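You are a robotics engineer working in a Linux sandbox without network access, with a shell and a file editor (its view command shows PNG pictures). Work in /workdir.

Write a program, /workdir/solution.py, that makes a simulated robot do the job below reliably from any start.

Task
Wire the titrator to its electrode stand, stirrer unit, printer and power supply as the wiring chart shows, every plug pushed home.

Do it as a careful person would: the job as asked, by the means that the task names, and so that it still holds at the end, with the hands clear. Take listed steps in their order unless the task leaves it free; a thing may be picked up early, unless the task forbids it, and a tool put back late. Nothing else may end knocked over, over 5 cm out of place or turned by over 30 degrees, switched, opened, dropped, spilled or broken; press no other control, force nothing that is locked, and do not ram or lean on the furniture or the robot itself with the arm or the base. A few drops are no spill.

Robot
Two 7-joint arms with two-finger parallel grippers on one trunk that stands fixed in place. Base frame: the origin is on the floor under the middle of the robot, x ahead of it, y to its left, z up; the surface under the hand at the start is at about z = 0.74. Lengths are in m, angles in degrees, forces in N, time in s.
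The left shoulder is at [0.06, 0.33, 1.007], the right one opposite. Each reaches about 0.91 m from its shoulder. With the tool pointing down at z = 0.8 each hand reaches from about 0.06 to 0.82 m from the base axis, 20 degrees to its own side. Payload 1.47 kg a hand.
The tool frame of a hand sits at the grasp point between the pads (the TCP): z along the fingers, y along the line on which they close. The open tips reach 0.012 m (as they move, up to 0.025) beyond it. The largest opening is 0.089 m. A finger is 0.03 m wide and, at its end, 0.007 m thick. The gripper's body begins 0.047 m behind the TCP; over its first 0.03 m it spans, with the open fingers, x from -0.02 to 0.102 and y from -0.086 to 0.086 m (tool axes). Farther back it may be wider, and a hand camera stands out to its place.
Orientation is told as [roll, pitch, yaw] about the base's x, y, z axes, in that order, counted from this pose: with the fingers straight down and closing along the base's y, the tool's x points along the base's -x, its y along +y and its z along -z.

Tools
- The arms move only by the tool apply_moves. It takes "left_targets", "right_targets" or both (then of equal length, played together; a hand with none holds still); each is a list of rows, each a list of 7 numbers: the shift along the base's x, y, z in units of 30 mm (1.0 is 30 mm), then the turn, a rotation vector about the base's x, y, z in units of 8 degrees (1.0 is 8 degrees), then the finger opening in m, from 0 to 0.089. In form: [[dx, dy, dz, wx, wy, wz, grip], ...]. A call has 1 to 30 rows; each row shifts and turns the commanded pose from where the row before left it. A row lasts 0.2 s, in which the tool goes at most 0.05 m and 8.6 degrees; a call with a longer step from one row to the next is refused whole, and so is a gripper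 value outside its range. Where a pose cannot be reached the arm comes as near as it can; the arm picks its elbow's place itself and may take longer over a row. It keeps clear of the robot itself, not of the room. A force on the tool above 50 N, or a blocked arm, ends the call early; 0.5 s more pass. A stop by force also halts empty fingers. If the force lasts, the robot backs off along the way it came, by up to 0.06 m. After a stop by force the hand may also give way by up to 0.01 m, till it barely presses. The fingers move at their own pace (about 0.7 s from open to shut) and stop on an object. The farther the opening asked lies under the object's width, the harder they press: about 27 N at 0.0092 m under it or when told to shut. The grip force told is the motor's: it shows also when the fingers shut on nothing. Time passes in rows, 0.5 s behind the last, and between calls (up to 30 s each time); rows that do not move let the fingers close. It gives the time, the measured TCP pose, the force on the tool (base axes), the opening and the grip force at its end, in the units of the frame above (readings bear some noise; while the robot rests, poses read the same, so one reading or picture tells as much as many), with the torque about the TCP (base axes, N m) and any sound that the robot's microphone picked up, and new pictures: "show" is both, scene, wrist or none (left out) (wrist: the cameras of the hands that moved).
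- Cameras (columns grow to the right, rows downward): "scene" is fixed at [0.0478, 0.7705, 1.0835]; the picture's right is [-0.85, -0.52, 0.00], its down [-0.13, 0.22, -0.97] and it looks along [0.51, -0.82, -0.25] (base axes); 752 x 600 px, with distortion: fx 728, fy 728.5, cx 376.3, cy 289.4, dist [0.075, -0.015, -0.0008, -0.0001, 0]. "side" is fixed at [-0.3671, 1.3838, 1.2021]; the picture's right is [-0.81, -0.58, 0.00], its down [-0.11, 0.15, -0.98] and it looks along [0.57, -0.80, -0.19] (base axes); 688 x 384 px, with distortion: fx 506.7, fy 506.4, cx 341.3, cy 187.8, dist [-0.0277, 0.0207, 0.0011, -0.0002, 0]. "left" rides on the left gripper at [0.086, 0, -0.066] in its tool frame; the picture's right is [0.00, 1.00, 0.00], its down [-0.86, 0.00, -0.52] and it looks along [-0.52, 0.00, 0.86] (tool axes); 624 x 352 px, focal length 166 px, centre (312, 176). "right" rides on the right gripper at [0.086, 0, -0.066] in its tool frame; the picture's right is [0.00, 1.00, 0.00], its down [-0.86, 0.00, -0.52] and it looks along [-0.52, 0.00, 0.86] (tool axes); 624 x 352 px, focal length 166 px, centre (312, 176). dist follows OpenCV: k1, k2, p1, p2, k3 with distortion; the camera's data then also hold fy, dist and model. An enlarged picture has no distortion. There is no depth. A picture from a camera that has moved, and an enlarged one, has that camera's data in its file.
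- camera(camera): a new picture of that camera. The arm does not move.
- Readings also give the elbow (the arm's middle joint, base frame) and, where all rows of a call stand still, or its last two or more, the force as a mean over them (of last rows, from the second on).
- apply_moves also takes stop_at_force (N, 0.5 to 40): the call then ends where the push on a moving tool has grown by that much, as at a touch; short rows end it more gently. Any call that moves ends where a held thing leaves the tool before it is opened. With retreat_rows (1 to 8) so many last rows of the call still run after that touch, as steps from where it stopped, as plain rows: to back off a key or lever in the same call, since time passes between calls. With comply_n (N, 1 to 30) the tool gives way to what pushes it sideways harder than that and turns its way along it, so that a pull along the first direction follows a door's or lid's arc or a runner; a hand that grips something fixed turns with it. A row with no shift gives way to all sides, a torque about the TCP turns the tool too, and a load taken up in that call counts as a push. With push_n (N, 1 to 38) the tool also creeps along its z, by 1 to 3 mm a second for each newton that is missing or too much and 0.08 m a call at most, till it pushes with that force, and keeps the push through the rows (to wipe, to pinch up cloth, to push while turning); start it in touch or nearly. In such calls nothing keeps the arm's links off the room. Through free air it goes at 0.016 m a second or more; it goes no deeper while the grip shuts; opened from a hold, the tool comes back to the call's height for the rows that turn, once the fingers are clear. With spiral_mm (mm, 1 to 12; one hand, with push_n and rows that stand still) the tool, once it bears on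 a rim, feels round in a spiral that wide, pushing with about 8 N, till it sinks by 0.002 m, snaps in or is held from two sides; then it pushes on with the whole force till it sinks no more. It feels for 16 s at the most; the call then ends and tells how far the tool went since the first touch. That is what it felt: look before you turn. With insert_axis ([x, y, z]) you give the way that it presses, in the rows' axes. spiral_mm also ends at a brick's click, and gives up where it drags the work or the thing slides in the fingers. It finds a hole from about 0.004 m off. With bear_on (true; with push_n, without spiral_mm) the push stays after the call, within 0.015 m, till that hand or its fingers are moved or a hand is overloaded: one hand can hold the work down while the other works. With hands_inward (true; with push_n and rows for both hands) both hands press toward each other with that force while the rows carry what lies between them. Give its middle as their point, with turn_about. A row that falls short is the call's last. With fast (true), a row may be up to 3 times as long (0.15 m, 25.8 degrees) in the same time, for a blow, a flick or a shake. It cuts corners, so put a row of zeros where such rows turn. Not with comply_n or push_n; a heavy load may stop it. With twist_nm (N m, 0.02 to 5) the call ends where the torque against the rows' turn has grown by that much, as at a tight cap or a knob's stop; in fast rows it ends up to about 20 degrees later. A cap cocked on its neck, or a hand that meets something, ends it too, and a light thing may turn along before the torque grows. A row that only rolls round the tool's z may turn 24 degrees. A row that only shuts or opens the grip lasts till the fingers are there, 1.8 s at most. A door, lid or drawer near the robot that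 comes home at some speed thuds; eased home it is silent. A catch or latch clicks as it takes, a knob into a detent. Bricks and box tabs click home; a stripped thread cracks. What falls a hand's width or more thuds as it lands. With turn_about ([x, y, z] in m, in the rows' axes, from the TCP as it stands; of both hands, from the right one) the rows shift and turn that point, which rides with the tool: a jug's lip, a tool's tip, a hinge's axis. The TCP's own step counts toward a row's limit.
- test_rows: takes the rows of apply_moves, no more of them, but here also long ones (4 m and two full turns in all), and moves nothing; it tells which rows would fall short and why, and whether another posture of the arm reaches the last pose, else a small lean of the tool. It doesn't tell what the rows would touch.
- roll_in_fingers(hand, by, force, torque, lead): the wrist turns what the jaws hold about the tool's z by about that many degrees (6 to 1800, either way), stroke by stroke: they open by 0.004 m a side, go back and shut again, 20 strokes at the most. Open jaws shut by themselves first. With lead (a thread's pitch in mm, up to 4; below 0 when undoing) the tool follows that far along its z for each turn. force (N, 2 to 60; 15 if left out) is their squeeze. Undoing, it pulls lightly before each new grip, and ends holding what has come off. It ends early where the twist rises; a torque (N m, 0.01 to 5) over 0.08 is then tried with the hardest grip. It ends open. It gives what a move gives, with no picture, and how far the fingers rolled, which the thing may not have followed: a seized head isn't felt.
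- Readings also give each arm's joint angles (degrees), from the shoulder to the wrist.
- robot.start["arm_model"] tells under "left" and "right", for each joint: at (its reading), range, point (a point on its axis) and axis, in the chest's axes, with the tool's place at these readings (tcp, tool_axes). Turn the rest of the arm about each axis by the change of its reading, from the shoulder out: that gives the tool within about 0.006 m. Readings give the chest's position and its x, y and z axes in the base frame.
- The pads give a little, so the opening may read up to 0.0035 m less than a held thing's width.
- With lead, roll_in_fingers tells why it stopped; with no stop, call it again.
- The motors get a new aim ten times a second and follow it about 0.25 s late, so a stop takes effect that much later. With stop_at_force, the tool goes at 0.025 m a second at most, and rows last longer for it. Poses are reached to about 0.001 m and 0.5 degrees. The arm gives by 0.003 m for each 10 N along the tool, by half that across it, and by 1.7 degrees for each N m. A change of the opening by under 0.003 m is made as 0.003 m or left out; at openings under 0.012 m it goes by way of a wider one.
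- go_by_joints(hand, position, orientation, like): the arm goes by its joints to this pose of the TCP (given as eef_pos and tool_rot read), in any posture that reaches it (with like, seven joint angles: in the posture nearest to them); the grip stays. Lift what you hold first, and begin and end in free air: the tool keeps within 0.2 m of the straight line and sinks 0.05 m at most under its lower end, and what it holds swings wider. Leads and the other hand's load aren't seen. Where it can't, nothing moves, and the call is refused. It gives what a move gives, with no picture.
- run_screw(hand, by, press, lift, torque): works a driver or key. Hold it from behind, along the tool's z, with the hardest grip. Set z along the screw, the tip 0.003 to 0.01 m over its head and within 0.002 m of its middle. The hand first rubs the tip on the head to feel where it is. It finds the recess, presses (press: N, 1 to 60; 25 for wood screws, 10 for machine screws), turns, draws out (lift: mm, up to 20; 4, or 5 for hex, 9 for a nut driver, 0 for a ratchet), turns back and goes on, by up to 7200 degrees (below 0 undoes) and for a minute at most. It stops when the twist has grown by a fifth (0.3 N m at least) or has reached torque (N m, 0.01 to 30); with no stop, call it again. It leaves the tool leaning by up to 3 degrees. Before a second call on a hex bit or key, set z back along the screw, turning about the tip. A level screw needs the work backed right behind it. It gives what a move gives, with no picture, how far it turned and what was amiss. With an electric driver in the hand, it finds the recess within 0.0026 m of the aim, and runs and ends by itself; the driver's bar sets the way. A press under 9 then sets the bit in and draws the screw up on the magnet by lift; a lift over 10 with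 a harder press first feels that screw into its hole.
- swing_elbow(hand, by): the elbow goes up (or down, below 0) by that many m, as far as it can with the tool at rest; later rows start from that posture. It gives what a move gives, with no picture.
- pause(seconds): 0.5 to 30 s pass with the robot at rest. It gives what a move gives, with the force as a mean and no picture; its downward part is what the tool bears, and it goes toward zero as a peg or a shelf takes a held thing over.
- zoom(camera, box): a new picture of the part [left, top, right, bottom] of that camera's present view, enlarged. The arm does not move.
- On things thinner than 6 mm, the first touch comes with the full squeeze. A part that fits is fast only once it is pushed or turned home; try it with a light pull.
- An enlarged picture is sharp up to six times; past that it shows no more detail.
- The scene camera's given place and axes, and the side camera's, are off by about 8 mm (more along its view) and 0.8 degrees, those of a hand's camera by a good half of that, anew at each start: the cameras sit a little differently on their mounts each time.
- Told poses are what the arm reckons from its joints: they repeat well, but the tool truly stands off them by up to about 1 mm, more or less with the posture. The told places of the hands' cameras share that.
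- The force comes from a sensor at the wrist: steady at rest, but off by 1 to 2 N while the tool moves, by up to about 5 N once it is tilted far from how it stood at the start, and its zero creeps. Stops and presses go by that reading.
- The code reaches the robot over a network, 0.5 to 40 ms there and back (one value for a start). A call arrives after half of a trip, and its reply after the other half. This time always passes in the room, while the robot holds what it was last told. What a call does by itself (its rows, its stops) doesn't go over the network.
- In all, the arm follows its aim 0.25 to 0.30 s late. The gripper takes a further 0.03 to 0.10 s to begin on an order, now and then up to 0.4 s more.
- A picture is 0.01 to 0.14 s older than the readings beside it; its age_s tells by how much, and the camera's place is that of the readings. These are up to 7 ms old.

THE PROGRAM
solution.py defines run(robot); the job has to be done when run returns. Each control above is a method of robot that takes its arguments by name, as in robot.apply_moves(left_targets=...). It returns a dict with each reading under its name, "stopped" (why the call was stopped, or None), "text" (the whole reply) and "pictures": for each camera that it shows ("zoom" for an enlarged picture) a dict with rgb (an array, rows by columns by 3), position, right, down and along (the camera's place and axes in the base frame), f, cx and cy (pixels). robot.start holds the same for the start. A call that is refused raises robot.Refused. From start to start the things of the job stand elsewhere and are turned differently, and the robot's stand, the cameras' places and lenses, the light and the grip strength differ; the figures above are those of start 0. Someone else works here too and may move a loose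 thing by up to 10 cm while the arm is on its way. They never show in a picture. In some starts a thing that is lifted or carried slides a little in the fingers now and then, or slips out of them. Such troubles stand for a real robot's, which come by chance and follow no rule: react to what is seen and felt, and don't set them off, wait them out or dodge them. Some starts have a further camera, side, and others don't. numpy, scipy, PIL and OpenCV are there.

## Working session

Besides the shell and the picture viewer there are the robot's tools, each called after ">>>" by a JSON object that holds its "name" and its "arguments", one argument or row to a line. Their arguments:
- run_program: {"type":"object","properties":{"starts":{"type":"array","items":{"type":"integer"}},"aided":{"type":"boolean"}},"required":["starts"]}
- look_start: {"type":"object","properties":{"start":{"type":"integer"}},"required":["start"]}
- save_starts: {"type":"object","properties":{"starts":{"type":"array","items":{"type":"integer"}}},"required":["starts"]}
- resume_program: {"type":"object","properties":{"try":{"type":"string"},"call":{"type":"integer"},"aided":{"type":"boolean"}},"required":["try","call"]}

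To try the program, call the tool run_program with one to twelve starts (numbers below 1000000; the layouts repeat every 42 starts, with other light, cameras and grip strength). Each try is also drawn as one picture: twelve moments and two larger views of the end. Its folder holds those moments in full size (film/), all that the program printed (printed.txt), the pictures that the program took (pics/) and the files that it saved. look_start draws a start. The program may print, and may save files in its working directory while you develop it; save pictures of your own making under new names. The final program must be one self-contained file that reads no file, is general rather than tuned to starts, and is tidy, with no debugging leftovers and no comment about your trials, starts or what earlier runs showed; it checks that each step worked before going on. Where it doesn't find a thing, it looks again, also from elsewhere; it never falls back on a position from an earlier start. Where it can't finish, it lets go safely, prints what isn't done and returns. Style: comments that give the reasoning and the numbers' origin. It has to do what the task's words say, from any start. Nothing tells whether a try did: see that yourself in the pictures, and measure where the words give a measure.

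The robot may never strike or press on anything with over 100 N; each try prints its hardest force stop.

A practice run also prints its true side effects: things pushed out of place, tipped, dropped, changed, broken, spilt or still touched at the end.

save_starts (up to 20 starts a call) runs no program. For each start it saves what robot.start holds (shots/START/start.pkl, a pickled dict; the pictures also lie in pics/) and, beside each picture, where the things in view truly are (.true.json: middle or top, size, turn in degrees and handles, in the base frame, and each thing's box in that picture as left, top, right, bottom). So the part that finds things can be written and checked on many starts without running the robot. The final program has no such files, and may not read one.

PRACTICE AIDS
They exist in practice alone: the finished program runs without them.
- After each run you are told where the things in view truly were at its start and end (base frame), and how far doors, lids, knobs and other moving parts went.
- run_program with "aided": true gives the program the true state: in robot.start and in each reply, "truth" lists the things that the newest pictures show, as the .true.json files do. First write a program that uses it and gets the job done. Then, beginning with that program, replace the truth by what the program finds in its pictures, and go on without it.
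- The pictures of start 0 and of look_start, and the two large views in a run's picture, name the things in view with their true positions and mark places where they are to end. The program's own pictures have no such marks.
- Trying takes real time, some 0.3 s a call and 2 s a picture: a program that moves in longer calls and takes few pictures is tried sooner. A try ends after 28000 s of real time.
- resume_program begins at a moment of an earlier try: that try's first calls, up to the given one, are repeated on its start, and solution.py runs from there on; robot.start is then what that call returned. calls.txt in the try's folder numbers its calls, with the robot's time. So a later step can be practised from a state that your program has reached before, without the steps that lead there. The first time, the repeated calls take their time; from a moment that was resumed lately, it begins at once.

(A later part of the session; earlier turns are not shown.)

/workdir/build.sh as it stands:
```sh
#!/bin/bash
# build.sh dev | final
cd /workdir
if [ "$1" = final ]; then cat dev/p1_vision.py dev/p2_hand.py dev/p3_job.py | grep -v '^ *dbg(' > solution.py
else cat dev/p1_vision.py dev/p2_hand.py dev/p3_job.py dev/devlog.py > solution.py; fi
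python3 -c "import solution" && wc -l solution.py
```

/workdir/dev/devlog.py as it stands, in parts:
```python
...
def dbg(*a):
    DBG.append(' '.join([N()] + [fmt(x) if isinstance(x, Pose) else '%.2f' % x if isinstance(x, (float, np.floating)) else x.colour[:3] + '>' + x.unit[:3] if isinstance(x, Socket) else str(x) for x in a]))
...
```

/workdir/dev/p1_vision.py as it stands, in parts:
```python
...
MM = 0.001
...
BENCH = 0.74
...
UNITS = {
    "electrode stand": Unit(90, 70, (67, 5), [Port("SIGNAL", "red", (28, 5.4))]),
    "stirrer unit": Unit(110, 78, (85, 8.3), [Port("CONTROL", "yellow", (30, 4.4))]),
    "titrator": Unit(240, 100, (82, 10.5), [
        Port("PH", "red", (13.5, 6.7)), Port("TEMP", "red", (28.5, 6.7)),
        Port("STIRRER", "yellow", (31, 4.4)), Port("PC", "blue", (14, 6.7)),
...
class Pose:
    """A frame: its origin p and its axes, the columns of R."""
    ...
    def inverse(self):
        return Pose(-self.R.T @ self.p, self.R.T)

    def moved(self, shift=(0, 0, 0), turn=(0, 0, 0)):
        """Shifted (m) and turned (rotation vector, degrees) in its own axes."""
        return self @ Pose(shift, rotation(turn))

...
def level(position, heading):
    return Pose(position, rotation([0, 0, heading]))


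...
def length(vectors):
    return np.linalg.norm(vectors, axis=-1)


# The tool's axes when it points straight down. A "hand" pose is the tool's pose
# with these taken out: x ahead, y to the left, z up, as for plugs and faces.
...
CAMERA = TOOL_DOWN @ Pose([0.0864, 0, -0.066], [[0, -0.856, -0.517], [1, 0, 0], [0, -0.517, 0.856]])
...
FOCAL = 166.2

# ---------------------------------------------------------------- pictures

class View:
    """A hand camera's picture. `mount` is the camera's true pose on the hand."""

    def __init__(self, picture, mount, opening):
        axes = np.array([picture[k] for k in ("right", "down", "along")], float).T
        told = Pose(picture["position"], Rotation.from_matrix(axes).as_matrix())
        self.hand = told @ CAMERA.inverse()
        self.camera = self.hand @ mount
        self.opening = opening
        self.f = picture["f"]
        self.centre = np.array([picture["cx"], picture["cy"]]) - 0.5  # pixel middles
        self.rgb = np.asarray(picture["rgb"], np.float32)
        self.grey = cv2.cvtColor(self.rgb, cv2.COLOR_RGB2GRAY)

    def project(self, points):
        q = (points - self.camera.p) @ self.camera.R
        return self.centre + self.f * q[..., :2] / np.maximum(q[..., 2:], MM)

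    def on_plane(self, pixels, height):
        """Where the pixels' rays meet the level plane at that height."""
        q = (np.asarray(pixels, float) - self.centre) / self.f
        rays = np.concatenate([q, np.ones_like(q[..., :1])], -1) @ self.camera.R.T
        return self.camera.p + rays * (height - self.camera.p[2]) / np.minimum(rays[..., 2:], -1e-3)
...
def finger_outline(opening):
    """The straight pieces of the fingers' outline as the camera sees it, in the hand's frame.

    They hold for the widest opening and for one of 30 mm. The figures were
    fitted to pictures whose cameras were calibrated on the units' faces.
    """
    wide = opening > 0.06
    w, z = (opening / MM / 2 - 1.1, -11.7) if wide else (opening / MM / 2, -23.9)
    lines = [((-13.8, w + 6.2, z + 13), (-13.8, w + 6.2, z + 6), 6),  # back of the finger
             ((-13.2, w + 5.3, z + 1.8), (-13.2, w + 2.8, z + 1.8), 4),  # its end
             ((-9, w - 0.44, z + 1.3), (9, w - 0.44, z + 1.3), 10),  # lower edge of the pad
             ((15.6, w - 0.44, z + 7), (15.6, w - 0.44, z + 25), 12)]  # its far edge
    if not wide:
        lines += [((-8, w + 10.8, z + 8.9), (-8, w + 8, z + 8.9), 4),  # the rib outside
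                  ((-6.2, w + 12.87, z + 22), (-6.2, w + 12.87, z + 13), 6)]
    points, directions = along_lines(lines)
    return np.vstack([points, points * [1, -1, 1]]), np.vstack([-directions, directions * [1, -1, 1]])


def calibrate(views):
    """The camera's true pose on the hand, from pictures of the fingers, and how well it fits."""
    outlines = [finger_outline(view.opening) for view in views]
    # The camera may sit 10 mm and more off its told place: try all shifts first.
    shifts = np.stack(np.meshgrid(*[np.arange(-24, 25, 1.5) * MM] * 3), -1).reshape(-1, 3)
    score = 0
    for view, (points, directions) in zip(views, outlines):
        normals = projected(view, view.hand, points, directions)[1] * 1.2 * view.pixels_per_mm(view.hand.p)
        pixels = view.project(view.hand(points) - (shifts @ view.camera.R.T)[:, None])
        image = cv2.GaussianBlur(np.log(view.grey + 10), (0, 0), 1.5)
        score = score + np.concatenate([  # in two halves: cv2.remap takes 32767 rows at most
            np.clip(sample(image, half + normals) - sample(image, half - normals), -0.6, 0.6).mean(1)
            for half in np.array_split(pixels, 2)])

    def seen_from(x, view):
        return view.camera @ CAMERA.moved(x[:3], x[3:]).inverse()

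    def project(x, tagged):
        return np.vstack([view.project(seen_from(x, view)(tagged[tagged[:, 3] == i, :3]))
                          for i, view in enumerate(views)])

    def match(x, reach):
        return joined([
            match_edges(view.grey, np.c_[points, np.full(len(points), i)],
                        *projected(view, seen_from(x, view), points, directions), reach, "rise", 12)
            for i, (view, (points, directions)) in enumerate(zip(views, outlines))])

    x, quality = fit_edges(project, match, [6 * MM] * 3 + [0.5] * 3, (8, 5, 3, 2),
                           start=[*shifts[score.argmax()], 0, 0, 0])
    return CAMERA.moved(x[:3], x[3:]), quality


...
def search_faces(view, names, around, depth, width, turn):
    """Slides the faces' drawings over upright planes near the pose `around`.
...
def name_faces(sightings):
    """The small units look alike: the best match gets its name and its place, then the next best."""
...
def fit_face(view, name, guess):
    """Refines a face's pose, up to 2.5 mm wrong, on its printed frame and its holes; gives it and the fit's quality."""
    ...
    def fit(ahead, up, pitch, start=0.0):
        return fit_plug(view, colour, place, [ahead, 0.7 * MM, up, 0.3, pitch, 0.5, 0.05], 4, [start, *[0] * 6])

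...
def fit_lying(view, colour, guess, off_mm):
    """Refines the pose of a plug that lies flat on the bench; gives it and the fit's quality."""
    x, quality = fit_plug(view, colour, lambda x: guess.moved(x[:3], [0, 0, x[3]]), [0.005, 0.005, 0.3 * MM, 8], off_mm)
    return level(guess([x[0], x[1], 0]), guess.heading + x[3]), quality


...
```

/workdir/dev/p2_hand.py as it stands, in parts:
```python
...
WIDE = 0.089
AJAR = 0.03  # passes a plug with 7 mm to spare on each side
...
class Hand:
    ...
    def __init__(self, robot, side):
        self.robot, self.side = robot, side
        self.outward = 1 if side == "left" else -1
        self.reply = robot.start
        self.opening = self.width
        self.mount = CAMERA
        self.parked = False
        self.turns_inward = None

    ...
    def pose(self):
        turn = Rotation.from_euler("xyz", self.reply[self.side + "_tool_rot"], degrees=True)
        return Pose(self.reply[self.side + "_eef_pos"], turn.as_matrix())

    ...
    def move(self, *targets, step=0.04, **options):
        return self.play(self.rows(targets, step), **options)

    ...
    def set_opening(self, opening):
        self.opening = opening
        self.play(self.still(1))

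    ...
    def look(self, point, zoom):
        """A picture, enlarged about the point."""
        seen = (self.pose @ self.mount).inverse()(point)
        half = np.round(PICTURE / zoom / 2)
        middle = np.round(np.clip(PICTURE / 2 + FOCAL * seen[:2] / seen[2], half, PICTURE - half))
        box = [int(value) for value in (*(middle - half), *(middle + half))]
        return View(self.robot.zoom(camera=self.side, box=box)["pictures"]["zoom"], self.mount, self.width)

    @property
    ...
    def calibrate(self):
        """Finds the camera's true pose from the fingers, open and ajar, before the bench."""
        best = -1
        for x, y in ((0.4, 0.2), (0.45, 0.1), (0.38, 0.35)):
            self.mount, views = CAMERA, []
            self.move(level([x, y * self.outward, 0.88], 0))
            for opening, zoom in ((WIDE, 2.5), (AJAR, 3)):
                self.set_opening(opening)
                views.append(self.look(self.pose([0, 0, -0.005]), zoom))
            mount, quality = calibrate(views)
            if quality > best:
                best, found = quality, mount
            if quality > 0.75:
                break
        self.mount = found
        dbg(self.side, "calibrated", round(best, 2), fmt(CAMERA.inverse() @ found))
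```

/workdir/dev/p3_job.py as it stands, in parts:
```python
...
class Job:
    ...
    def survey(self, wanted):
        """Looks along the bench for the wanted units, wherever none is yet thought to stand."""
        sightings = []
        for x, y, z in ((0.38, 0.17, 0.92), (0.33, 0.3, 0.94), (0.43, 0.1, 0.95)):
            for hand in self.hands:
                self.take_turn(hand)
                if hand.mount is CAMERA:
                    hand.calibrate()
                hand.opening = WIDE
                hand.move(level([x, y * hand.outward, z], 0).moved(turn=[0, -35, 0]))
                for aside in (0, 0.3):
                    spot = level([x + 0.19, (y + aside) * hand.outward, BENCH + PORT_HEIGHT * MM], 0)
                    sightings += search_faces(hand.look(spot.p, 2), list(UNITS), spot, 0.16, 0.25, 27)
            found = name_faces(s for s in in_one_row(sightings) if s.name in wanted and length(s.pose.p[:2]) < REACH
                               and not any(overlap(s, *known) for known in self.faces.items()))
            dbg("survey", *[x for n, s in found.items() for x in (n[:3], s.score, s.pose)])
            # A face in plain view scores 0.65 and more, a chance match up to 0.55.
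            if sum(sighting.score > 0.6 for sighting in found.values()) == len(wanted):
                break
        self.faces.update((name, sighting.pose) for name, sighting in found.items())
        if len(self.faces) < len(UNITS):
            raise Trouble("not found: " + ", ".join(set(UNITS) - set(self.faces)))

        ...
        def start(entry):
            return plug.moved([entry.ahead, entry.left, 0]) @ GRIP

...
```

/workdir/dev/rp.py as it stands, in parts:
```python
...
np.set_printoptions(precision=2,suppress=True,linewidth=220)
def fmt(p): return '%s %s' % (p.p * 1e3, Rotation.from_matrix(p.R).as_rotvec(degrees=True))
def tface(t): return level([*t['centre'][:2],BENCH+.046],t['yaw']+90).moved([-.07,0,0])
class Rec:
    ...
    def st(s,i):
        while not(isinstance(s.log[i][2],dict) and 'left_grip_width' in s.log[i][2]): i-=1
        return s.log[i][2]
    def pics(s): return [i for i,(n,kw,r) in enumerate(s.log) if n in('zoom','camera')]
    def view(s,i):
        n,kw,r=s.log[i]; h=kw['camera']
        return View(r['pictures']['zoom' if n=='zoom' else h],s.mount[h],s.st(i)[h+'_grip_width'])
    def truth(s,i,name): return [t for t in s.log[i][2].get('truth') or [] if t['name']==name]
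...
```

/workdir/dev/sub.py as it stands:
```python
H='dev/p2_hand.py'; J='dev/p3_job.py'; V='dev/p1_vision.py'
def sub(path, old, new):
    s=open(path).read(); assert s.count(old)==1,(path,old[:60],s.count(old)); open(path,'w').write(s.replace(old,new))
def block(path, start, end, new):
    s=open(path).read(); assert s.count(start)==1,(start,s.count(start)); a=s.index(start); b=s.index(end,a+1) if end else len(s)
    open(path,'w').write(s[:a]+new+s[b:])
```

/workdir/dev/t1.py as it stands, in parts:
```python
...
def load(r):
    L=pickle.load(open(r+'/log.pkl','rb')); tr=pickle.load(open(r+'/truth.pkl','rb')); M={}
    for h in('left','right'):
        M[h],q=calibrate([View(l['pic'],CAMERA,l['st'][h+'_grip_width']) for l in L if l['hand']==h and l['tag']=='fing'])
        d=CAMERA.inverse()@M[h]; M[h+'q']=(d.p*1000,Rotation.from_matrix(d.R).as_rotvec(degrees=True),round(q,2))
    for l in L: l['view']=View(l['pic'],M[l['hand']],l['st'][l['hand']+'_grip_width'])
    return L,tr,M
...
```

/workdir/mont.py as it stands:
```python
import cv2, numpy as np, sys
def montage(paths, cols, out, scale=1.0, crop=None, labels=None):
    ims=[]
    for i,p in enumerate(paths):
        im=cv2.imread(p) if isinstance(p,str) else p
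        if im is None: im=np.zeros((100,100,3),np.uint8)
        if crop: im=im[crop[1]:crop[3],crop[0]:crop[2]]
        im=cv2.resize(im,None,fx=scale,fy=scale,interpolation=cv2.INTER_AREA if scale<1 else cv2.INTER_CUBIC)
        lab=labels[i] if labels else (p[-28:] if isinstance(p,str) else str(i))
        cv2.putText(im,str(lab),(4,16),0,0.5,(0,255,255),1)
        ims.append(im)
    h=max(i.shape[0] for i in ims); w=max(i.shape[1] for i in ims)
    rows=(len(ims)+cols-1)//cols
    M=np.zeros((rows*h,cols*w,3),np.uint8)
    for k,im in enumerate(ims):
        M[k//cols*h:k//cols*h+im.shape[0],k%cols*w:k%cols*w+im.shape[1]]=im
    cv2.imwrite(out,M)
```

```bash
cd /workdir && grep -n "TOOL_DOWN\|FOCAL\|PICTURE" dev/p1_vision.py dev/p2_hand.py dev/p3_job.py dev/devlog.py; PYTHONPATH=dev python3 - <<'E'
from sub import *
block(V,'# The tool\'s axes when it points straight down.','    def project(self, points):','''# ---------------------------------------------------------------- pictures
# A hand's pose is its tool's, with x ahead, y to the left and z up while the fingers
# point straight down, as for plugs and faces. A camera's axes are right, down and along.

PICTURE = np.array([624, 352])


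def camera_pose(picture):
    axes = np.array([picture[name] for name in ("right", "down", "along")], float).T
    return Pose(picture["position"], Rotation.from_matrix(axes).as_matrix())


class View:
    """A picture from a hand at the pose `hand`; `mount` is the camera's pose on that hand."""

    def __init__(self, picture, hand, mount, opening):
        self.hand, self.mount, self.opening = hand, mount, opening
        self.camera = hand @ mount
        self.f = picture["f"]
        self.centre = np.array([picture["cx"], picture["cy"]]) - 0.5  # pixel middles
        self.rgb = np.asarray(picture["rgb"], np.float32)
        self.grey = cv2.cvtColor(self.rgb, cv2.COLOR_RGB2GRAY)

''')
sub(V,'((-8, w + 10.8, z + 8.9), (-8, w + 8, z + 8.9), 4)','((-4, w + 11.5, z + 9.15), (-4, w + 8.5, z + 9.15), 4)')
sub(V,'''    # The camera may sit 10 mm and more off its told place: try all shifts first.
    shifts = np.stack(np.meshgrid(*[np.arange(-24, 25, 1.5) * MM] * 3), -1).reshape(-1, 3)
''','''    # The camera may sit 10 mm off its told place, and twice that along its view: try all shifts first.
    across, along = np.arange(-21, 22, 1.5) * MM, np.arange(-36, 37, 1.5) * MM
    shifts = np.stack(np.meshgrid(across, across, along), -1).reshape(-1, 3)
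''')
sub(V,'view.camera @ CAMERA.moved(x[:3], x[3:]).inverse()','view.camera @ view.mount.moved(x[:3], x[3:]).inverse()')
sub(V,'return CAMERA.moved(x[:3], x[3:]), quality','return views[0].mount.moved(x[:3], x[3:]), quality')
sub(H,'''        self.mount = CAMERA
''','''        self.focal = robot.start["pictures"][side]["f"]
        self.mount = self.pose.inverse() @ camera_pose(robot.start["pictures"][side])
        self.calibrated = False
''')
sub(H,'''PICTURE / 2 + FOCAL * seen''','''PICTURE / 2 + self.focal * seen''')
sub(H,'''        return View(self.robot.zoom(camera=self.side, box=box)["pictures"]["zoom"], self.mount, self.width)
''','''        picture = self.robot.zoom(camera=self.side, box=box)["pictures"]["zoom"]
        return View(picture, self.pose, self.mount, self.width)
''')
block(H,'        best = -1\n',None,'''        fits = []
        for x, y in ((0.4, 0.2), (0.45, 0.1), (0.38, 0.35)):  # something dark behind a finger hides its outline
            self.move(level([x, y * self.outward, 0.88], 0))
            views = []
            for opening, zoom in ((WIDE, 2.5), (AJAR, 3)):
                self.set_opening(opening)
                views.append(self.look(self.pose([0, 0, -0.005]), zoom))
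            fits.append(calibrate(views))
            if fits[-1][1] > 0.8:
                break
        dbg(self.side, "calibrated", *[round(fit[1], 2) for fit in fits], fmt(self.mount.inverse() @ max(fits, key=lambda fit: fit[1])[0]))
        self.mount, self.calibrated = max(fits, key=lambda fit: fit[1])[0], True
''')
sub(J,'if hand.mount is CAMERA:','if not hand.calibrated:')
sub('dev/rp.py',"def fmt(p):","CAMERA=Pose(R=np.diag([-1.,1,-1]))@Pose([0.0864,0,-0.066],[[0,-0.856,-0.517],[1,0,0],[0,-0.517,0.856]])\ndef hp(s,h): return Pose(s[h+'_eef_pos'],Rotation.from_euler('xyz',s[h+'_tool_rot'],degrees=True).as_matrix())\ndef fmt(p):")
sub('dev/rp.py',"else h],s.mount[h]","else h],hp(s.st(i),h),s.mount[h]")
E
sed -n 105,140p dev/p1_vision.py; python3 - <<'E'
import sys; sys.path.insert(0,'dev')
from rp import *
for run in sorted(glob.glob('runs/029_start*')+glob.glob('runs/026_start*')):
    log=pickle.load(open(run+'/calls.pkl','rb')); R=Rec.__new__(Rec); R.log=log; R.mount={'left':CAMERA,'right':CAMERA}
    o=[]
    for h in ('left','right'):
        t=time.time(); m,q=calibrate([R.view(i) for i in [i for i in R.pics() if log[i][1]['camera']==h][:2]]); o+=[fmt(CAMERA.inverse()@m),round(q,2),round(time.time()-t,1)]
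    print(run[5:],*o)
E
```

```text
dev/p1_vision.py:117:TOOL_DOWN = Pose(R=np.diag([-1.0, 1.0, -1.0]))
dev/p1_vision.py:119:CAMERA = TOOL_DOWN @ Pose([0.0864, 0, -0.066], [[0, -0.856, -0.517], [1, 0, 0], [0, -0.517, 0.856]])
dev/p1_vision.py:120:PICTURE = np.array([624, 352])
dev/p1_vision.py:121:FOCAL = 166.2
dev/p1_vision.py:576:    size = 2 * int(20 * min(view.pixels_per_mm(view.on_plane(PICTURE / 2, BENCH)), 6)) + 1  # wider than a plug
dev/p2_hand.py:122:        half = np.round(PICTURE / zoom / 2)
dev/p2_hand.py:123:        middle = np.round(np.clip(PICTURE / 2 + FOCAL * seen[:2] / seen[2], half, PICTURE - half))

def turn_between(first, second):
    """The rotation vector (degrees, base axes) that turns one pose's axes into the other's."""
    return Rotation.from_matrix(second.R @ first.R.T).as_rotvec(degrees=True)


def length(vectors):
    return np.linalg.norm(vectors, axis=-1)


# ---------------------------------------------------------------- pictures
# A hand's pose is its tool's, with x ahead, y to the left and z up while the fingers
# point straight down, as for plugs and faces. A camera's axes are right, down and along.

PICTURE = np.array([624, 352])


def camera_pose(picture):
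    axes = np.array([picture[name] for name in ("right", "down", "along")], float).T
    return Pose(picture["position"], Rotation.from_matrix(axes).as_matrix())


class View:
    """A picture from a hand at the pose `hand`; `mount` is the camera's pose on that hand."""

    def __init__(self, picture, hand, mount, opening):
        self.hand, self.mount, self.opening = hand, mount, opening
        self.camera = hand @ mount
        self.f = picture["f"]
        self.centre = np.array([picture["cx"], picture["cy"]]) - 0.5  # pixel middles
        self.rgb = np.asarray(picture["rgb"], np.float32)
        self.grey = cv2.cvtColor(self.rgb, cv2.COLOR_RGB2GRAY)

    def project(self, points):
        q = (points - self.camera.p) @ self.camera.R
        return self.centre + self.f * q[..., :2] / np.maximum(q[..., 2:], MM)
026_start103 [ 2.23  3.54 -6.26] [-0.09  0.4  -0.14] 0.92 1.0 [0.11 0.13 0.27] [-0.25 -0.19  0.06] 0.87 0.7
026_start84 [-3.48  3.47 -5.76] [-0.12  0.14  0.33] 0.97 0.8 [ 0.48  1.21 11.5 ] [ 0.15 -0.07  0.03] 0.96 0.7
026_start85 [1.34 4.07 0.92] [ 0.12 -0.03 -0.25] 0.97 0.7 [-1.06 -3.73 20.76] [ 0.   -0.12 -0.01] 0.86 0.8
026_start86 [4.13 2.16 3.14] [ 0.14 -0.06  0.25] 0.91 0.8 [-0.8  -0.94  3.25] [-0.1  -0.14  0.05] 0.9 0.7
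026_start89 [-0.96 -0.53  6.72] [-0.19  0.4   0.28] 0.94 0.9 [1.89 1.26 8.68] [ 0.37 -0.4  -0.11] 0.93 0.7
026_start90 [-2.85  1.92 -3.17] [-0.26 -0.06 -0.11] 0.92 0.7 [ 3.87  3.05 -2.19] [-0.19 -0.13 -0.14] 0.84 0.7
026_start92 [-0.74  5.84 16.04] [ 0.16 -0.15  0.41] 0.86 0.9 [-5.37  5.73  8.29] [-0.43 -0.1   0.4 ] 0.94 0.7
026_start93 [1.97 6.88 1.77] [ 0.16 -0.11  0.36] 0.91 0.7 [ 2.33  1.9  18.34] [ 0.03 -0.54 -0.17] 0.92 0.7
026_start94 [-3.03  2.22  0.3 ] [-0.15 -0.04 -0.45] 0.95 0.8 [ 4.2   5.46 -2.47] [-0.13 -0.24 -0.45] 0.83 0.7
026_start97 [-5.51  5.07 -2.3 ] [-0.09  0.38 -0.1 ] 0.93 0.8 [-6.23  5.18  5.46] [-0.33  0.63 -0.38] 0.96 0.9
026_start98 [-0.16  7.32  2.71] [-0.09  0.16  0.26] 0.98 0.8 [-0.65  5.68  5.54] [-0.36 -0.23 -0.2 ] 0.97 0.8
026_start99 [-1.51 -2.38 -4.17] [ 0.1   0.37 -0.18] 0.91 0.9 [-0.21  6.38  3.16] [-0.11 -0.09 -0.03] 0.91 0.7
029_start101 [-3.76  5.11 12.84] [0.08 0.11 0.59] 0.97 0.9 [ 3.73  0.69 -2.74] [-0.23 -0.35  0.16] 0.93 1.0
029_start102 [1.48 3.99 2.76] [ 0.03  0.44 -0.05] 0.97 0.7 [-0.3  -0.6  -3.81] [-0.25 -0.06  0.32] 0.91 0.7
029_start105 [0.63 1.81 3.19] [0.02 0.22 0.4 ] 0.97 1.0 [-0.19 -0.84  7.1 ] [ 0.1  -0.06 -0.39] 0.85 0.7
029_start107 [-2.37  7.03  6.74] [-0.01 -0.14  0.29] 0.98 0.9 [2.29 1.31 7.09] [0.12 0.03 0.21] 0.93 0.7
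029_start121 [-2.66  1.74  2.22] [ 0.06  0.33 -0.1 ] 0.96 0.7 [ 3.29  3.28 -0.17] [-0.47 -0.52 -0.52] 0.93 0.8
029_start122 [-0.95 -1.07  1.19] [-0.43  0.29 -0.06] 0.96 0.6 [-1.76  3.29  4.23] [-0.56 -0.33  0.3 ] 0.97 0.7
029_start123 [-2.7  -0.09  4.18] [0.1  0.1  0.02] 0.95 0.7 [3.15 4.37 1.63] [-0.2  -0.21  0.14] 0.97 0.7
029_start124 [5.23 5.24 5.95] [-0.06 -0.25  0.27] 0.97 0.7 [ 0.89 -2.99  8.87] [-0.05 -0.03 -0.11] 0.97 0.8
029_start125 [-4.65  2.16  6.1 ] [ 0.38  0.13 -0.13] 0.97 0.7 [3.37 6.17 3.17] [-0.01 -0.25  0.02] 0.89 0.7
029_start88 [2.87 3.78 4.13] [0.21 0.32 0.07] 0.95 0.8 [-0.71  2.94 -3.41] [-0.15  0.33  0.29] 0.86 0.7
029_start91 [-0.36  5.32  6.59] [0.15 0.38 0.05] 0.93 0.8 [-2.76  4.83  7.06] [-0.34 -0.24 -0.14] 0.91 0.9
029_start92 [-0.73  5.83 16.04] [ 0.15 -0.16  0.41] 0.89 0.8 [-5.36  5.72  8.3 ] [-0.44 -0.11  0.39] 0.94 0.7
```

```bash
cd /workdir && ./build.sh dev && cat > dev/t56.py <<'E'
import sys; sys.path.insert(0,'dev')
from rp import *
for run in sorted(glob.glob('runs/029_start*'))[:6]+['runs/026_start103']:
    R=Rec(run); D={'left':[],'right':[]}; F={'left':[],'right':[]}
    for i in R.pics():
        v=R.view(i); h=R.log[i][1]['camera']
        if abs(v.f/166.2-3.3)<.05:
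            ts=[t for t in R.log[i][2]['truth'] if t['name'].endswith('plug')]
            if not ts: continue
            t=min(ts,key=lambda t:length(np.array(t['centre'][:2])-v.hand.p[:2])); c=t['name'].split()[0]
            g=level([*t['centre'][:2],BENCH+.0065],v.hand.heading)
            p,q=fit_lying(v,c,g,7)
            if q>.7: D[h].append(g.inverse()(p.p)*1e3)
        if abs(v.f/166.2-3)<.05 and v.hand.R[2,0]>.3:
            for t in R.log[i][2]['truth']:
                if t['name'] in UNITS and t['name']!='titrator' and abs(t['centre'][1]-v.hand.p[1])<.08:
                    ss=name_faces(search_faces(v,[t['name']],tface(t),.012,.012,3))
                    if ss:
                        f,q=fit_face(v,t['name'],ss[t['name']].pose)
                        if q>.8: F[h].append(tface(t).inverse()(f.p)*1e3)
    print(run[5:],*[x for h in D for x in (h,'plug',np.median(D[h],0)[:2],'face',np.median(F[h],0))])
E
python3 dev/t56.py
```

```text
1787 solution.py
029_start101 left plug [1.52 0.4 ] face [1.27 0.52 1.57] right plug [ 3.6  -0.17] face [0.78 1.13 1.78]
029_start102 left plug [ 1.19 -0.55] face [1.57 0.73 1.88] right plug [ 3.89 -0.31] face [0.92 1.03 1.57]
029_start105 left plug [1.55 0.  ] face [1.32 0.89 1.7 ] right plug [3.54 0.06] face [0.94 0.6  2.3 ]
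029_start107 left plug [1.4  0.78] face [0.58 0.76 1.06] right plug [ 3.69 -0.15] face [-0.31 -0.16  2.32]
029_start121 left plug [1.65 0.28] face [ 1.02 -0.23  1.16] right plug [ 3.31 -0.55] face [1.44 0.29 1.44]
029_start122 left plug [1.45 0.28] face [1.47 0.52 1.38] right plug [ 3.34 -0.02] face [0.3  0.51 1.83]
026_start103 left plug [1.21 0.3 ] face [1.01 0.37 1.07] right plug [4.1  0.31] face [1.69 1.11 2.18]
```

>>> {"name": "run_program", "arguments": {
  "starts": [215,103,221,218],
  "aided": true
}}

```text
start 215: the program ran to its end; ended at 747 s after 396 calls; force stops 0; side effects: none; picture: runs/032_start215/film.png
truly, at the start (base frame, m): red lead middle [0.391, -0.013, 0.742]; red plug middle [0.494, 0.032, 0.746], turned -81.0 degrees; red plug middle [0.503, -0.023, 0.746], turned -81.0 degrees; yellow lead middle [0.3, 0.222, 0.729]; yellow plug middle [0.406, 0.251, 0.746], turned -90.0 degrees; yellow plug middle [0.406, 0.195, 0.746], turned -90.0 degrees; blue lead middle [0.333, -0.326, 0.737]; blue plug middle [0.441, -0.257, 0.747], turned -63.0 degrees; blue plug middle [0.434, -0.333, 0.747], turned -80.0 degrees; black lead middle [0.43, -0.278, 0.742]; black plug middle [0.505, -0.194, 0.746], turned -54.0 degrees; black plug middle [0.533, -0.241, 0.746], turned -56.0 degrees; stirrer unit middle [0.682, 0.153, 0.779], turned -89.0 degrees; printer middle [0.688, -0.255, 0.787], turned -90.0 degrees; titrator middle [0.664, -0.054, 0.821], turned -88.0 degrees; electrode stand middle [0.684, 0.274, 0.85], turned -89.0 degrees
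truly, at the end (base frame, m): red lead middle [0.482, 0.164, 0.756]; red plug middle [0.601, 0.272, 0.785], turned -88.0 degrees; red plug middle [0.577, 0.037, 0.785], turned -88.0 degrees; yellow lead middle [0.481, 0.053, 0.758]; yellow plug middle [0.598, 0.151, 0.785], turned -88.0 degrees; yellow plug middle [0.58, -0.039, 0.785], turned -88.0 degrees; blue lead middle [0.486, -0.204, 0.757]; blue plug middle [0.582, -0.115, 0.785], turned -87.0 degrees; blue plug middle [0.603, -0.255, 0.785], turned -90.0 degrees; black lead middle [0.487, -0.251, 0.757]; black plug middle [0.584, -0.153, 0.785], turned -87.0 degrees; black plug middle [0.602, -0.37, 0.785], turned -92.0 degrees

start 103: the program ran to its end; ended at 698 s after 370 calls; force stops 0; side effects: none; picture: runs/032_start103/film.png
truly, at the start (base frame, m): red lead middle [0.368, 0.133, 0.742]; red plug middle [0.475, 0.167, 0.746], turned -87.0 degrees; red plug middle [0.478, 0.111, 0.746], turned -87.0 degrees; yellow lead middle [0.292, 0.409, 0.74]; yellow plug middle [0.398, 0.444, 0.746], turned -87.0 degrees; yellow plug middle [0.401, 0.388, 0.746], turned -87.0 degrees; blue lead middle [0.408, -0.225, 0.742]; blue plug middle [0.493, -0.155, 0.746], turned -65.0 degrees; blue plug middle [0.517, -0.206, 0.746], turned -65.0 degrees; black lead middle [0.363, -0.057, 0.742]; black plug middle [0.465, -0.015, 0.746], turned -82.0 degrees; black plug middle [0.472, -0.071, 0.746], turned -82.0 degrees; printer middle [0.612, -0.096, 0.787], turned -85.0 degrees; titrator middle [0.614, 0.104, 0.821], turned -89.0 degrees; power supply middle [0.632, -0.235, 0.779], turned -91.0 degrees; wiring chart middle [0.846, 0.053, 0.918], turned -92.0 degrees
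truly, at the end (base frame, m): red lead middle [0.417, 0.308, 0.76]; red plug middle [0.523, 0.432, 0.785], turned -84.0 degrees; red plug middle [0.53, 0.197, 0.785], turned -89.0 degrees; yellow lead middle [0.431, 0.214, 0.758]; yellow plug middle [0.553, 0.305, 0.785], turned -90.0 degrees; yellow plug middle [0.53, 0.121, 0.785], turned -89.0 degrees; blue lead middle [0.421, -0.027, 0.756]; blue plug middle [0.53, 0.045, 0.785], turned -89.0 degrees; blue plug middle [0.528, -0.104, 0.785], turned -85.0 degrees; black lead middle [0.434, -0.117, 0.759]; black plug middle [0.53, 0.007, 0.785], turned -88.0 degrees; black plug middle [0.546, -0.233, 0.785], turned -92.0 degrees; electrode stand middle [0.606, 0.44, 0.85], turned -84.0 degrees

start 221: the program ran to its end; ended at 904 s after 475 calls; force stops 0; side effects: none; picture: runs/032_start221/film.png
truly, at the start (base frame, m): red lead middle [0.395, -0.05, 0.743]; red plug middle [0.484, 0.017, 0.746], turned -67.0 degrees; red plug middle [0.506, -0.034, 0.746], turned -67.0 degrees; yellow lead middle [0.434, 0.163, 0.742]; yellow plug middle [0.526, 0.226, 0.746], turned -70.0 degrees; yellow plug middle [0.545, 0.173, 0.746], turned -70.0 degrees; blue lead middle [0.386, -0.362, 0.742]; blue plug middle [0.453, -0.274, 0.746], turned -52.0 degrees; blue plug middle [0.487, -0.319, 0.746], turned -52.0 degrees; black lead middle [0.361, -0.114, 0.742]; black plug middle [0.468, -0.09, 0.747], turned -94.0 degrees; black plug middle [0.468, -0.143, 0.746], turned -90.0 degrees; printer middle [0.669, -0.251, 0.787], turned -88.0 degrees; power supply middle [0.674, -0.381, 0.779], turned -96.0 degrees; titrator middle [0.67, -0.055, 0.821], turned -92.0 degrees; stirrer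 unit middle [0.674, 0.16, 0.779], turned -90.0 degrees
truly, at the end (base frame, m): red lead middle [0.476, 0.151, 0.758]; red plug middle [0.579, 0.279, 0.785], turned -79.0 degrees; red plug middle [0.59, 0.043, 0.785], turned -92.0 degrees; yellow lead middle [0.481, 0.056, 0.757]; yellow plug middle [0.59, 0.159, 0.785], turned -90.0 degrees; yellow plug middle [0.587, -0.033, 0.785], turned -92.0 degrees; blue lead middle [0.476, -0.202, 0.757]; blue plug middle [0.583, -0.11, 0.785], turned -91.0 degrees; blue plug middle [0.584, -0.254, 0.785], turned -88.0 degrees; black lead middle [0.475, -0.25, 0.759]; black plug middle [0.583, -0.147, 0.785], turned -91.0 degrees; black plug middle [0.589, -0.372, 0.785], turned -97.0 degrees

start 218: the program ran to its end; ended at 828 s after 454 calls; force stops 0; side effects: none; picture: runs/032_start218/film.png
truly, at the start (base frame, m): red lead middle [0.342, -0.033, 0.742]; red plug middle [0.448, 0.01, 0.746], turned -84.0 degrees; red plug middle [0.454, -0.046, 0.746], turned -84.0 degrees; yellow lead middle [0.341, 0.217, 0.742]; yellow plug middle [0.448, 0.25, 0.746], turned -87.0 degrees; yellow plug middle [0.451, 0.194, 0.746], turned -87.0 degrees; blue lead middle [0.268, -0.275, 0.742]; blue plug middle [0.377, -0.288, 0.746], turned -111.0 degrees; blue plug middle [0.356, -0.34, 0.746], turned -111.0 degrees; black lead middle [0.317, -0.108, 0.744]; black plug middle [0.429, -0.117, 0.747], turned -106.0 degrees; black plug middle [0.409, -0.168, 0.746], turned -111.0 degrees; power supply middle [0.588, -0.38, 0.779], turned -90.0 degrees; printer middle [0.588, -0.255, 0.787], turned -90.0 degrees; titrator middle [0.576, -0.048, 0.821], turned -92.0 degrees; wiring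 chart middle [0.824, -0.11, 0.918], turned -90.0 degrees
truly, at the end (base frame, m): red lead middle [0.394, 0.184, 0.756]; red plug middle [0.5, 0.285, 0.785], turned -94.0 degrees; red plug middle [0.497, 0.05, 0.785], turned -93.0 degrees; yellow lead middle [0.388, 0.075, 0.757]; yellow plug middle [0.505, 0.155, 0.785], turned -90.0 degrees; yellow plug middle [0.493, -0.026, 0.785], turned -92.0 degrees; blue lead middle [0.388, -0.171, 0.757]; blue plug middle [0.488, -0.102, 0.785], turned -92.0 degrees; blue plug middle [0.503, -0.255, 0.785], turned -90.0 degrees; black lead middle [0.389, -0.252, 0.759]; black plug middle [0.487, -0.14, 0.785], turned -91.0 degrees; black plug middle [0.503, -0.38, 0.785], turned -91.0 degrees; power supply middle [0.588, -0.38, 0.779], turned -90.0 degrees; electrode stand middle [0.583, 0.279, 0.85], turned -94.0 degrees
```

```bash
cd /workdir && python3 dev/ev.py 032; grep -h "TROUBLE" runs/032_start*/dbg.txt; for r in 029 032; do echo $r; grep -h "touch" runs/${r}_start*/dbg.txt | head -34 | cut -c1-80 | paste - -; done; grep -h "lineup face" runs/032_start*/dbg.txt | paste - -
```

```text
032_start103 connects 9 calls 371 real 1407 home 2 2 3 1 2 1 2 1 | 
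    entries 70:24,0,30(0/283) 322:-12,0,30(3/253)
    [275] TROUBLE there is no room beside the blue plug
032_start215 connects 11 calls 397 real 1434 home 2 1 1 1 3 2 1 2 | 
    entries 274:-24,0,30(5/115) 312:24,0,30(0/71)
    [115] TROUBLE the fingers met something beside the red plug
    [132] TROUBLE the fingers met something beside the red plug
    [151] TROUBLE the red plug lies badly
032_start218 connects 13 calls 455 real 1685 home 1 2 2 3 1 2 3 3 | 
    entries 286:0,32,30(0/112) 305:-12,0,30(67/101) 406:0,32,30(0/157)
    [163] TROUBLE there is no room beside the red plug
    [295] TROUBLE the blue plug is not squarely in the fingers
    [314] TROUBLE the blue plug is not squarely in the fingers
    [333] TROUBLE the blue plug lies badly
    [359] TROUBLE there is no room beside the yellow plug
032_start221 connects 14 calls 476 real 1877 home 2 2 2 1 2 2 1 3 | 
    entries 98:0,-32,30(0/188) 124:12,0,30(0/40) 147:-12,0,30(0/18)
    [192] TROUBLE the fingers met something beside the black plug
    [209] TROUBLE the fingers met something beside the black plug
    [228] TROUBLE the black plug lies badly
[275] TROUBLE there is no room beside the blue plug
[115] TROUBLE the fingers met something beside the red plug
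[132] TROUBLE the fingers met something beside the red plug
[151] TROUBLE the red plug lies badly
[163] TROUBLE there is no room beside the red plug
[295] TROUBLE the blue plug is not squarely in the fingers
[314] TROUBLE the blue plug is not squarely in the fingers
[333] TROUBLE the blue plug lies badly
[359] TROUBLE there is no room beside the yellow plug
[192] TROUBLE the fingers met something beside the black plug
[209] TROUBLE the fingers met something beside the black plug
[228] TROUBLE the black plug lies badly
029
[50] touch [2.94 0.54 -1.11] [-0.21 0.4 -0.6]	[88] touch [1.45 -0.34 -0.36] [-0.9 0. 0.]
[128] touch [3.21 -0.58 -0.9] [-0.1 0.1 0.5]	[166] touch [3.2 -0.41 -0.39] [-0.59 -0.14 -0.4]
[204] touch [4.37 -0.15 -1.24] [-1.1 -0.32 -0.3]	[241] touch [3.84 -0.55 -1.29] [-0.8 0.19 -0.4]
[277] touch [2.15 -0.02 -0.39] [0.2 -0.09 -1.1]	[374] touch [2.62 0.01 0.55] [-0.02 -1.9 -0.5]
[50] touch [1.6 -0.12 -0.4] [-0.41 0.39 -0.5]	[89] touch [1.6 0.1 -1.79] [-0.4 0.03 -0.4]
[135] touch [4.37 -0.06 -1.6] [-0.55 0.65 -2.1]	[174] touch [2.12 -0.22 -0.28] [-0.42 -0.16 -0.7]
[212] touch [1.75 -0.28 -1.14] [-0.44 -0.36 -2.1]	[249] touch [0.75 -0.13 0.11] [0.2 0. 0.1]
[287] touch [-0.96 -0.57 -0.33] [-0.41 0.28 0.1]	[325] touch [1.67 -0.17 -0.72] [-0.2 0.1 -0.8]
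[395] touch [2.19 0.56 -1.48] [-0.79 -0.23 -0.4]	[50] touch [1.7 -0.01 0.02] [-0.32 -0.49 -0.9]
[89] touch [1.47 0.07 0.58] [-0.11 0.4 0.4]	[126] touch [3.3 -0.47 -1.13] [-0.9 0.08 -0.2]
[163] touch [3.61 -0.45 -0.94] [-0.49 -0.31 -0.5]	[200] touch [2.47 0.35 -0.57] [-1.1 0.18 0.4]
[236] touch [0.42 -0.04 0.45] [-0.2 -0.01 0.]	[301] touch [3.01 -0.18 -0.78] [-0.6 0. -0.1]
[340] touch [1.61 -0.17 -0.82] [-0.3 -0.02 0.3]	[48] touch [3.25 0.44 0.4] [-0.5 0.05 -0.1]
[84] touch [2.21 0.12 -1.41] [-0.2 0.02 -0.2]	[122] touch [0.96 0.32 -0.2] [-0.21 0.35 0.]
[160] touch [1.98 0.52 -0.81] [-0.42 -0.16 -2.1]	[197] touch [1.65 0.23 -0.75] [-0.21 -0.08 -2.1]
[236] touch [1.1 -0.82 -0.86] [-0.21 0.19 -0.6]	[272] touch [1.43 -0.09 -0.43] [0. 0. -0.7]
[338] touch [0.78 0.51 -0.2] [-0.4 -0.29 -0.6]	[50] touch [1.14 -0.34 0.37] [-0.3 -0.2 0.4]
032
[50] touch [2.32 0.39 -0.47] [-0.59 0.16 -0.8]	[89] touch [2.86 -0.34 -0.86] [-0.7 0.21 -0.3]
[127] touch [3.09 0.17 -0.85] [0. 0.2 -0.4]	[166] touch [2.15 -0.17 -0.6] [-0.59 0.31 -0.2]
[202] touch [0.59 0.28 -0.44] [0. 0. -1.1]	[240] touch [0.16 -0.13 0.6] [-0.8 -0.11 2.3]
[303] touch [0.66 -0.91 -0.67] [-0.18 0.22 0.6]	[342] touch [1.66 0.44 -0.16] [-0.7 0. 0.4]
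[48] touch [1.79 0.16 -0.52] [0.01 0.4 -0.4]	[88] touch [2.6 -0.23 -0.86] [-0.31 -0.19 0.1]
[178] touch [0.96 0.09 0.14] [-0.3 0.11 0.]	[217] touch [1.48 -0.76 -0.54] [-0.78 0.43 -0.7]
[255] touch [1.27 -0.14 -1.01] [-0.5 0. -0.5]	[292] touch [0.61 0.48 0.14] [-0.31 0.19 0.5]
[330] touch [1.79 -0.23 -0.65] [-0.2 0.2 -0.3]	[367] touch [2.92 0.09 -0.93] [-0.21 -0.29 -0.8]
[50] touch [2.41 -0.13 -0.97] [-0.29 -0.31 -0.1]	[87] touch [3.36 -0.02 -0.58] [-0.34 0.47 0.1]
[126] touch [2.31 0.32 -0.75] [-0.31 0.28 0.1]	[192] touch [3.66 0.36 -1.17] [-0.12 0.39 -0.4]
[229] touch [1. -0.09 -0.83] [-0.18 -0.41 -0.8]	[267] touch [1.33 -0.09 -0.07] [-0.7 -0.2 0.2]
[386] touch [2.28 -0.41 -0.47] [-0.3 0.2 -0.7]	[424] touch [1.93 -0.22 -1.14] [-0.8 -0.1 -0.8]
[52] touch [0.18 -0.34 -0.01] [-0.23 0.28 0.4]	[165] touch [1.34 -0.12 -1.09] [-0.21 0.19 -0.3]
[257] touch [2.73 -0.07 -0.71] [-0.2 -0.11 -0.5]	[295] touch [1.12 -0.52 -0.76] [-0.68 0.43 -0.4]
[333] touch [3.47 0.2 -0.31] [-0.46 0.29 0.3]	[371] touch [4.43 0.19 -0.89] [-0.41 0.19 -0.2]
[409] touch [2.86 0.03 -0.59] [-0.6 -0.2 -0.7]	[445] touch [3.19 0.07 0.12] [-0.89 -0.22 0.2]
[46] lineup face [-1.5 0.8 -1.7|0.0 0.0 0.0] 1.00	[85] lineup face [-0.1 -2.0 -2.8|0.0 0.0 0.0] 1.00
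[124] lineup face [-0.7 -1.5 -2.7|0.0 0.0 0.0] 1.00	[162] lineup face [0.0 1.3 -3.0|0.0 0.0 0.0] 1.00
[200] lineup face [-0.1 1.5 -2.7|0.0 0.0 0.0] 0.88	[237] lineup face [-1.3 -0.9 -2.2|0.0 0.0 0.0] 1.00
[300] lineup face [-1.3 -1.4 -3.0|0.0 0.0 0.0] 1.00	[338] lineup face [-1.6 0.8 -2.3|0.0 0.0 0.0] 0.71
[46] lineup face [-0.9 1.3 -2.3|0.0 0.0 0.0] 1.00	[84] lineup face [0.4 -2.1 -3.3|0.0 0.0 0.0] 1.00
[176] lineup face [1.1 1.9 -3.1|0.0 0.0 0.0] 1.00	[213] lineup face [0.2 2.2 -2.8|0.0 0.0 0.0] 1.00
[253] lineup face [-0.2 -1.5 -3.2|0.0 0.0 0.0] 0.83	[290] lineup face [-1.1 -1.4 -2.6|0.0 0.0 0.0] 1.00
[327] lineup face [-0.5 1.1 -2.6|0.0 0.0 0.0] 1.00	[365] lineup face [-0.3 -1.3 -3.1|0.0 0.0 0.0] 1.00
[48] lineup face [0.2 1.9 -2.6|0.0 0.0 0.0] 1.00	[85] lineup face [-0.3 2.0 -2.7|0.0 0.0 0.0] 0.92
[122] lineup face [2.1 -1.0 -3.0|0.0 0.0 0.0] 1.00	[188] lineup face [1.2 -1.4 -3.1|0.0 0.0 0.0] 1.00
[227] lineup face [-0.7 1.4 -2.1|0.0 0.0 0.0] 0.83	[264] lineup face [-1.0 -1.0 -1.9|0.0 0.0 0.0] 1.00
[384] lineup face [-0.1 2.6 -2.8|0.0 0.0 0.0] 0.79	[422] lineup face [-0.9 -0.9 -2.3|0.0 0.0 0.0] 1.00
[48] lineup face [-1.0 -0.6 -1.5|0.0 0.0 0.0] 1.00	[163] lineup face [-0.1 1.6 -1.9|0.0 0.0 0.0] 1.00
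[253] lineup face [0.9 -1.5 -2.9|0.0 0.0 0.0] 0.75	[292] lineup face [-0.5 -1.1 -2.4|0.0 0.0 0.0] 1.00
[329] lineup face [-0.9 1.4 -2.2|0.0 0.0 0.0] 1.00	[367] lineup face [0.2 -1.4 -2.9|0.0 0.0 0.0] 1.00
[406] lineup face [-1.0 1.4 -2.1|0.0 0.0 0.0] 1.00	[443] lineup face [-0.2 1.3 -2.6|0.0 0.0 0.0] 1.00
```

```bash
cd /workdir && grep -B7 "fingers met" runs/032_start215/dbg.txt runs/032_start221/dbg.txt | cut -d/ -f2- | cut -c1-200; grep -h "down \[" runs/032_start*/dbg.txt | paste - -
```

```text
032_start215/dbg.txt-[102] plan 1.19 red>tit blu>tit blu>pri bla>pow bla>tit yel>sti
032_start215/dbg.txt-[102] CONNECT red>tit [515.6 -8.3 746.5|0.0 0.0 -70.0] failures 0 wound 0 goal None
032_start215/dbg.txt-[105] left wound False [30. -46. -40. 125. -28. 93. -137.] 
032_start215/dbg.txt-[108] above 0.83 [1.5 0.5 0.0|0.0 0.0 -5.2] 1.00
032_start215/dbg.txt-[108] entry [0. 0. 30.] 0 direct 0 solid 0
032_start215/dbg.txt-[111] hover [2.5 -5.6 0.0|0.0 0.0 0.3] 1.00
032_start215/dbg.txt-[113] down [-3.9 4.6 67.1|-0.2 0.3 1.4] False
032_start215/dbg.txt:[115] TROUBLE the fingers met something beside the red plug
--
032_start215/dbg.txt-[119] plan 1.19 red>tit blu>tit blu>pri bla>pow bla>tit yel>sti
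032_start215/dbg.txt-[119] CONNECT red>tit [515.8 -7.8 746.5|0.0 0.0 -70.0] failures 1 wound 0 goal None
032_start215/dbg.txt-[122] left wound False [30. -46. -40. 125. -28. 93. -137.] 
032_start215/dbg.txt-[125] above 0.84 [1.3 -1.4 0.0|0.0 0.0 -5.0] 1.00
032_start215/dbg.txt-[125] entry [-12. 0. 30.] 0 direct 0 solid 0
032_start215/dbg.txt-[128] hover [2.8 -4.3 0.0|0.0 0.0 0.1] 1.00
032_start215/dbg.txt-[130] down [-9.0 5.6 61.9|-0.1 -0.2 1.5] False
032_start215/dbg.txt:[132] TROUBLE the fingers met something beside the red plug
--
032_start221/dbg.txt-[179] plan 0.48 bla>tit yel>tit yel>sti red>ele red>tit blu>pri
032_start221/dbg.txt-[179] CONNECT bla>tit [514.2 -4.1 746.5|0.0 0.0 70.0] failures 0 wound 0 goal None
032_start221/dbg.txt-[182] right wound False [30. -46. -40. 125. -28. 94. -137.] 
032_start221/dbg.txt-[185] above 0.70 [-2.0 0.2 0.0|0.0 0.0 4.5] 0.64
032_start221/dbg.txt-[185] entry [0. 0. 30.] 0 direct 0 solid 0
032_start221/dbg.txt-[188] hover [2.3 3.8 0.0|0.0 0.0 -0.1] 0.75
032_start221/dbg.txt-[190] down [-3.5 -4.2 68.3|0.3 0.4 -1.5] False
032_start221/dbg.txt:[192] TROUBLE the fingers met something beside the black plug
--
032_start221/dbg.txt-[196] plan 0.48 bla>tit red>ele red>tit yel>tit blu>pri yel>sti
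032_start221/dbg.txt-[196] CONNECT bla>tit [515.0 -5.5 746.5|0.0 0.0 70.0] failures 1 wound 0 goal None
032_start221/dbg.txt-[199] right wound False [30. -46. -40. 125. -28. 93. -137.] 
032_start221/dbg.txt-[202] above 0.70 [-0.9 1.2 0.0|0.0 0.0 4.7] 0.66
032_start221/dbg.txt-[202] entry [-12. 0. 30.] 0 direct 0 solid 0
032_start221/dbg.txt-[205] hover [2.3 4.1 0.0|0.0 0.0 -0.3] 0.78
032_start221/dbg.txt-[207] down [-13.4 -3.7 47.9|0.2 0.3 -1.2] False
032_start221/dbg.txt:[209] TROUBLE the fingers met something beside the black plug
[36] down [-0.2 0.7 0.0|-0.1 -0.1 -0.1] False	[75] down [-0.0 -0.5 -0.5|-0.0 0.2 0.1] False
[114] down [0.0 -0.6 -0.1|-0.1 0.1 -0.0] False	[152] down [0.7 0.6 -0.5|0.1 -0.1 0.3] False
[190] down [-0.0 0.4 1.2|0.1 -0.3 -0.2] False	[227] down [-0.3 -0.0 -0.1|0.1 0.1 -0.0] False
[269] down [0.3 -0.1 0.2|0.1 -0.0 -0.1] True	[290] down [0.8 -0.2 0.0|0.3 -0.1 0.3] False
[327] down [-0.7 -0.9 -0.2|-0.2 0.1 -0.1] False	[36] down [0.4 0.3 0.0|-0.0 0.2 0.2] False
[73] down [-0.7 -0.6 -0.1|-0.1 0.3 0.1] False	[113] down [-3.9 4.6 67.1|-0.2 0.3 1.4] False
[130] down [-9.0 5.6 61.9|-0.1 -0.2 1.5] False	[145] down [-1.1 0.6 0.4|-0.1 0.2 0.1] True
[166] down [0.1 -1.0 0.5|0.0 -0.3 0.1] False	[203] down [0.7 -0.5 0.3|0.3 -0.2 -0.1] False
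[242] down [0.3 0.1 -0.1|0.4 -0.2 0.2] False	[279] down [0.1 -0.5 -0.2|0.3 0.0 0.0] False
[317] down [0.9 -0.1 -0.5|0.1 -0.1 -0.2] False	[355] down [-0.4 0.0 -0.2|0.3 0.0 0.3] False
[38] down [0.5 0.1 -0.4|0.1 0.0 0.1] False	[75] down [-0.1 0.3 0.2|-0.0 0.1 0.4] False
[112] down [0.0 -0.5 0.5|0.3 0.1 0.1] False	[157] down [-0.6 -0.3 0.6|0.1 -0.2 0.0] True
[178] down [0.4 0.1 -0.4|0.1 -0.5 0.2] False	[217] down [0.6 -0.1 0.4|-0.0 -0.1 -0.2] False
[254] down [0.4 -0.1 -0.5|-0.1 -0.0 0.2] False	[291] down [-0.1 0.5 -0.5|0.0 0.0 -0.0] False
[310] down [0.1 0.3 -0.2|-0.0 -0.1 -0.1] False	[327] down [1.2 0.2 0.3|0.2 -0.2 -0.4] True
[353] down [0.3 0.2 0.3|0.0 -0.2 0.2] True	[374] down [-0.4 1.4 -0.8|0.0 0.2 -0.1] False
[411] down [-0.5 -0.8 -0.2|-0.0 0.5 0.0] False	[38] down [0.1 0.4 0.0|0.3 0.1 0.1] False
[78] down [0.2 0.0 -0.6|-0.0 -0.3 -0.0] False	[80] lay down [512.0 89.9 746.5|0.0 0.0 25.0]
[103] down [-0.5 0.2 -0.7|-0.1 -0.3 -0.1] False	[106] lay down [512.0 7.3 746.5|0.0 0.0 25.0]
[129] down [-0.1 0.1 0.2|-0.1 -0.1 -0.2] False	[131] lay down [432.0 47.9 746.5|0.0 0.0 25.0]
[152] down [0.4 0.9 0.5|-0.0 0.1 0.2] False	[190] down [-3.5 -4.2 68.3|0.3 0.4 -1.5] False
[207] down [-13.4 -3.7 47.9|0.2 0.3 -1.2] False	[222] down [0.3 0.1 0.3|0.4 -0.1 -0.3] True
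[243] down [-0.6 0.1 -0.1|-0.0 -0.1 -0.0] False	[282] down [-0.3 0.4 -0.4|0.1 0.2 -0.1] False
[319] down [0.3 0.2 -0.1|0.1 0.2 -0.3] False	[357] down [-0.6 0.2 -0.4|0.0 0.0 -0.2] False
[396] down [-0.5 0.1 -0.5|0.1 -0.1 0.3] False	[433] down [-0.3 -0.1 0.0|0.1 -0.2 -0.1] False
```

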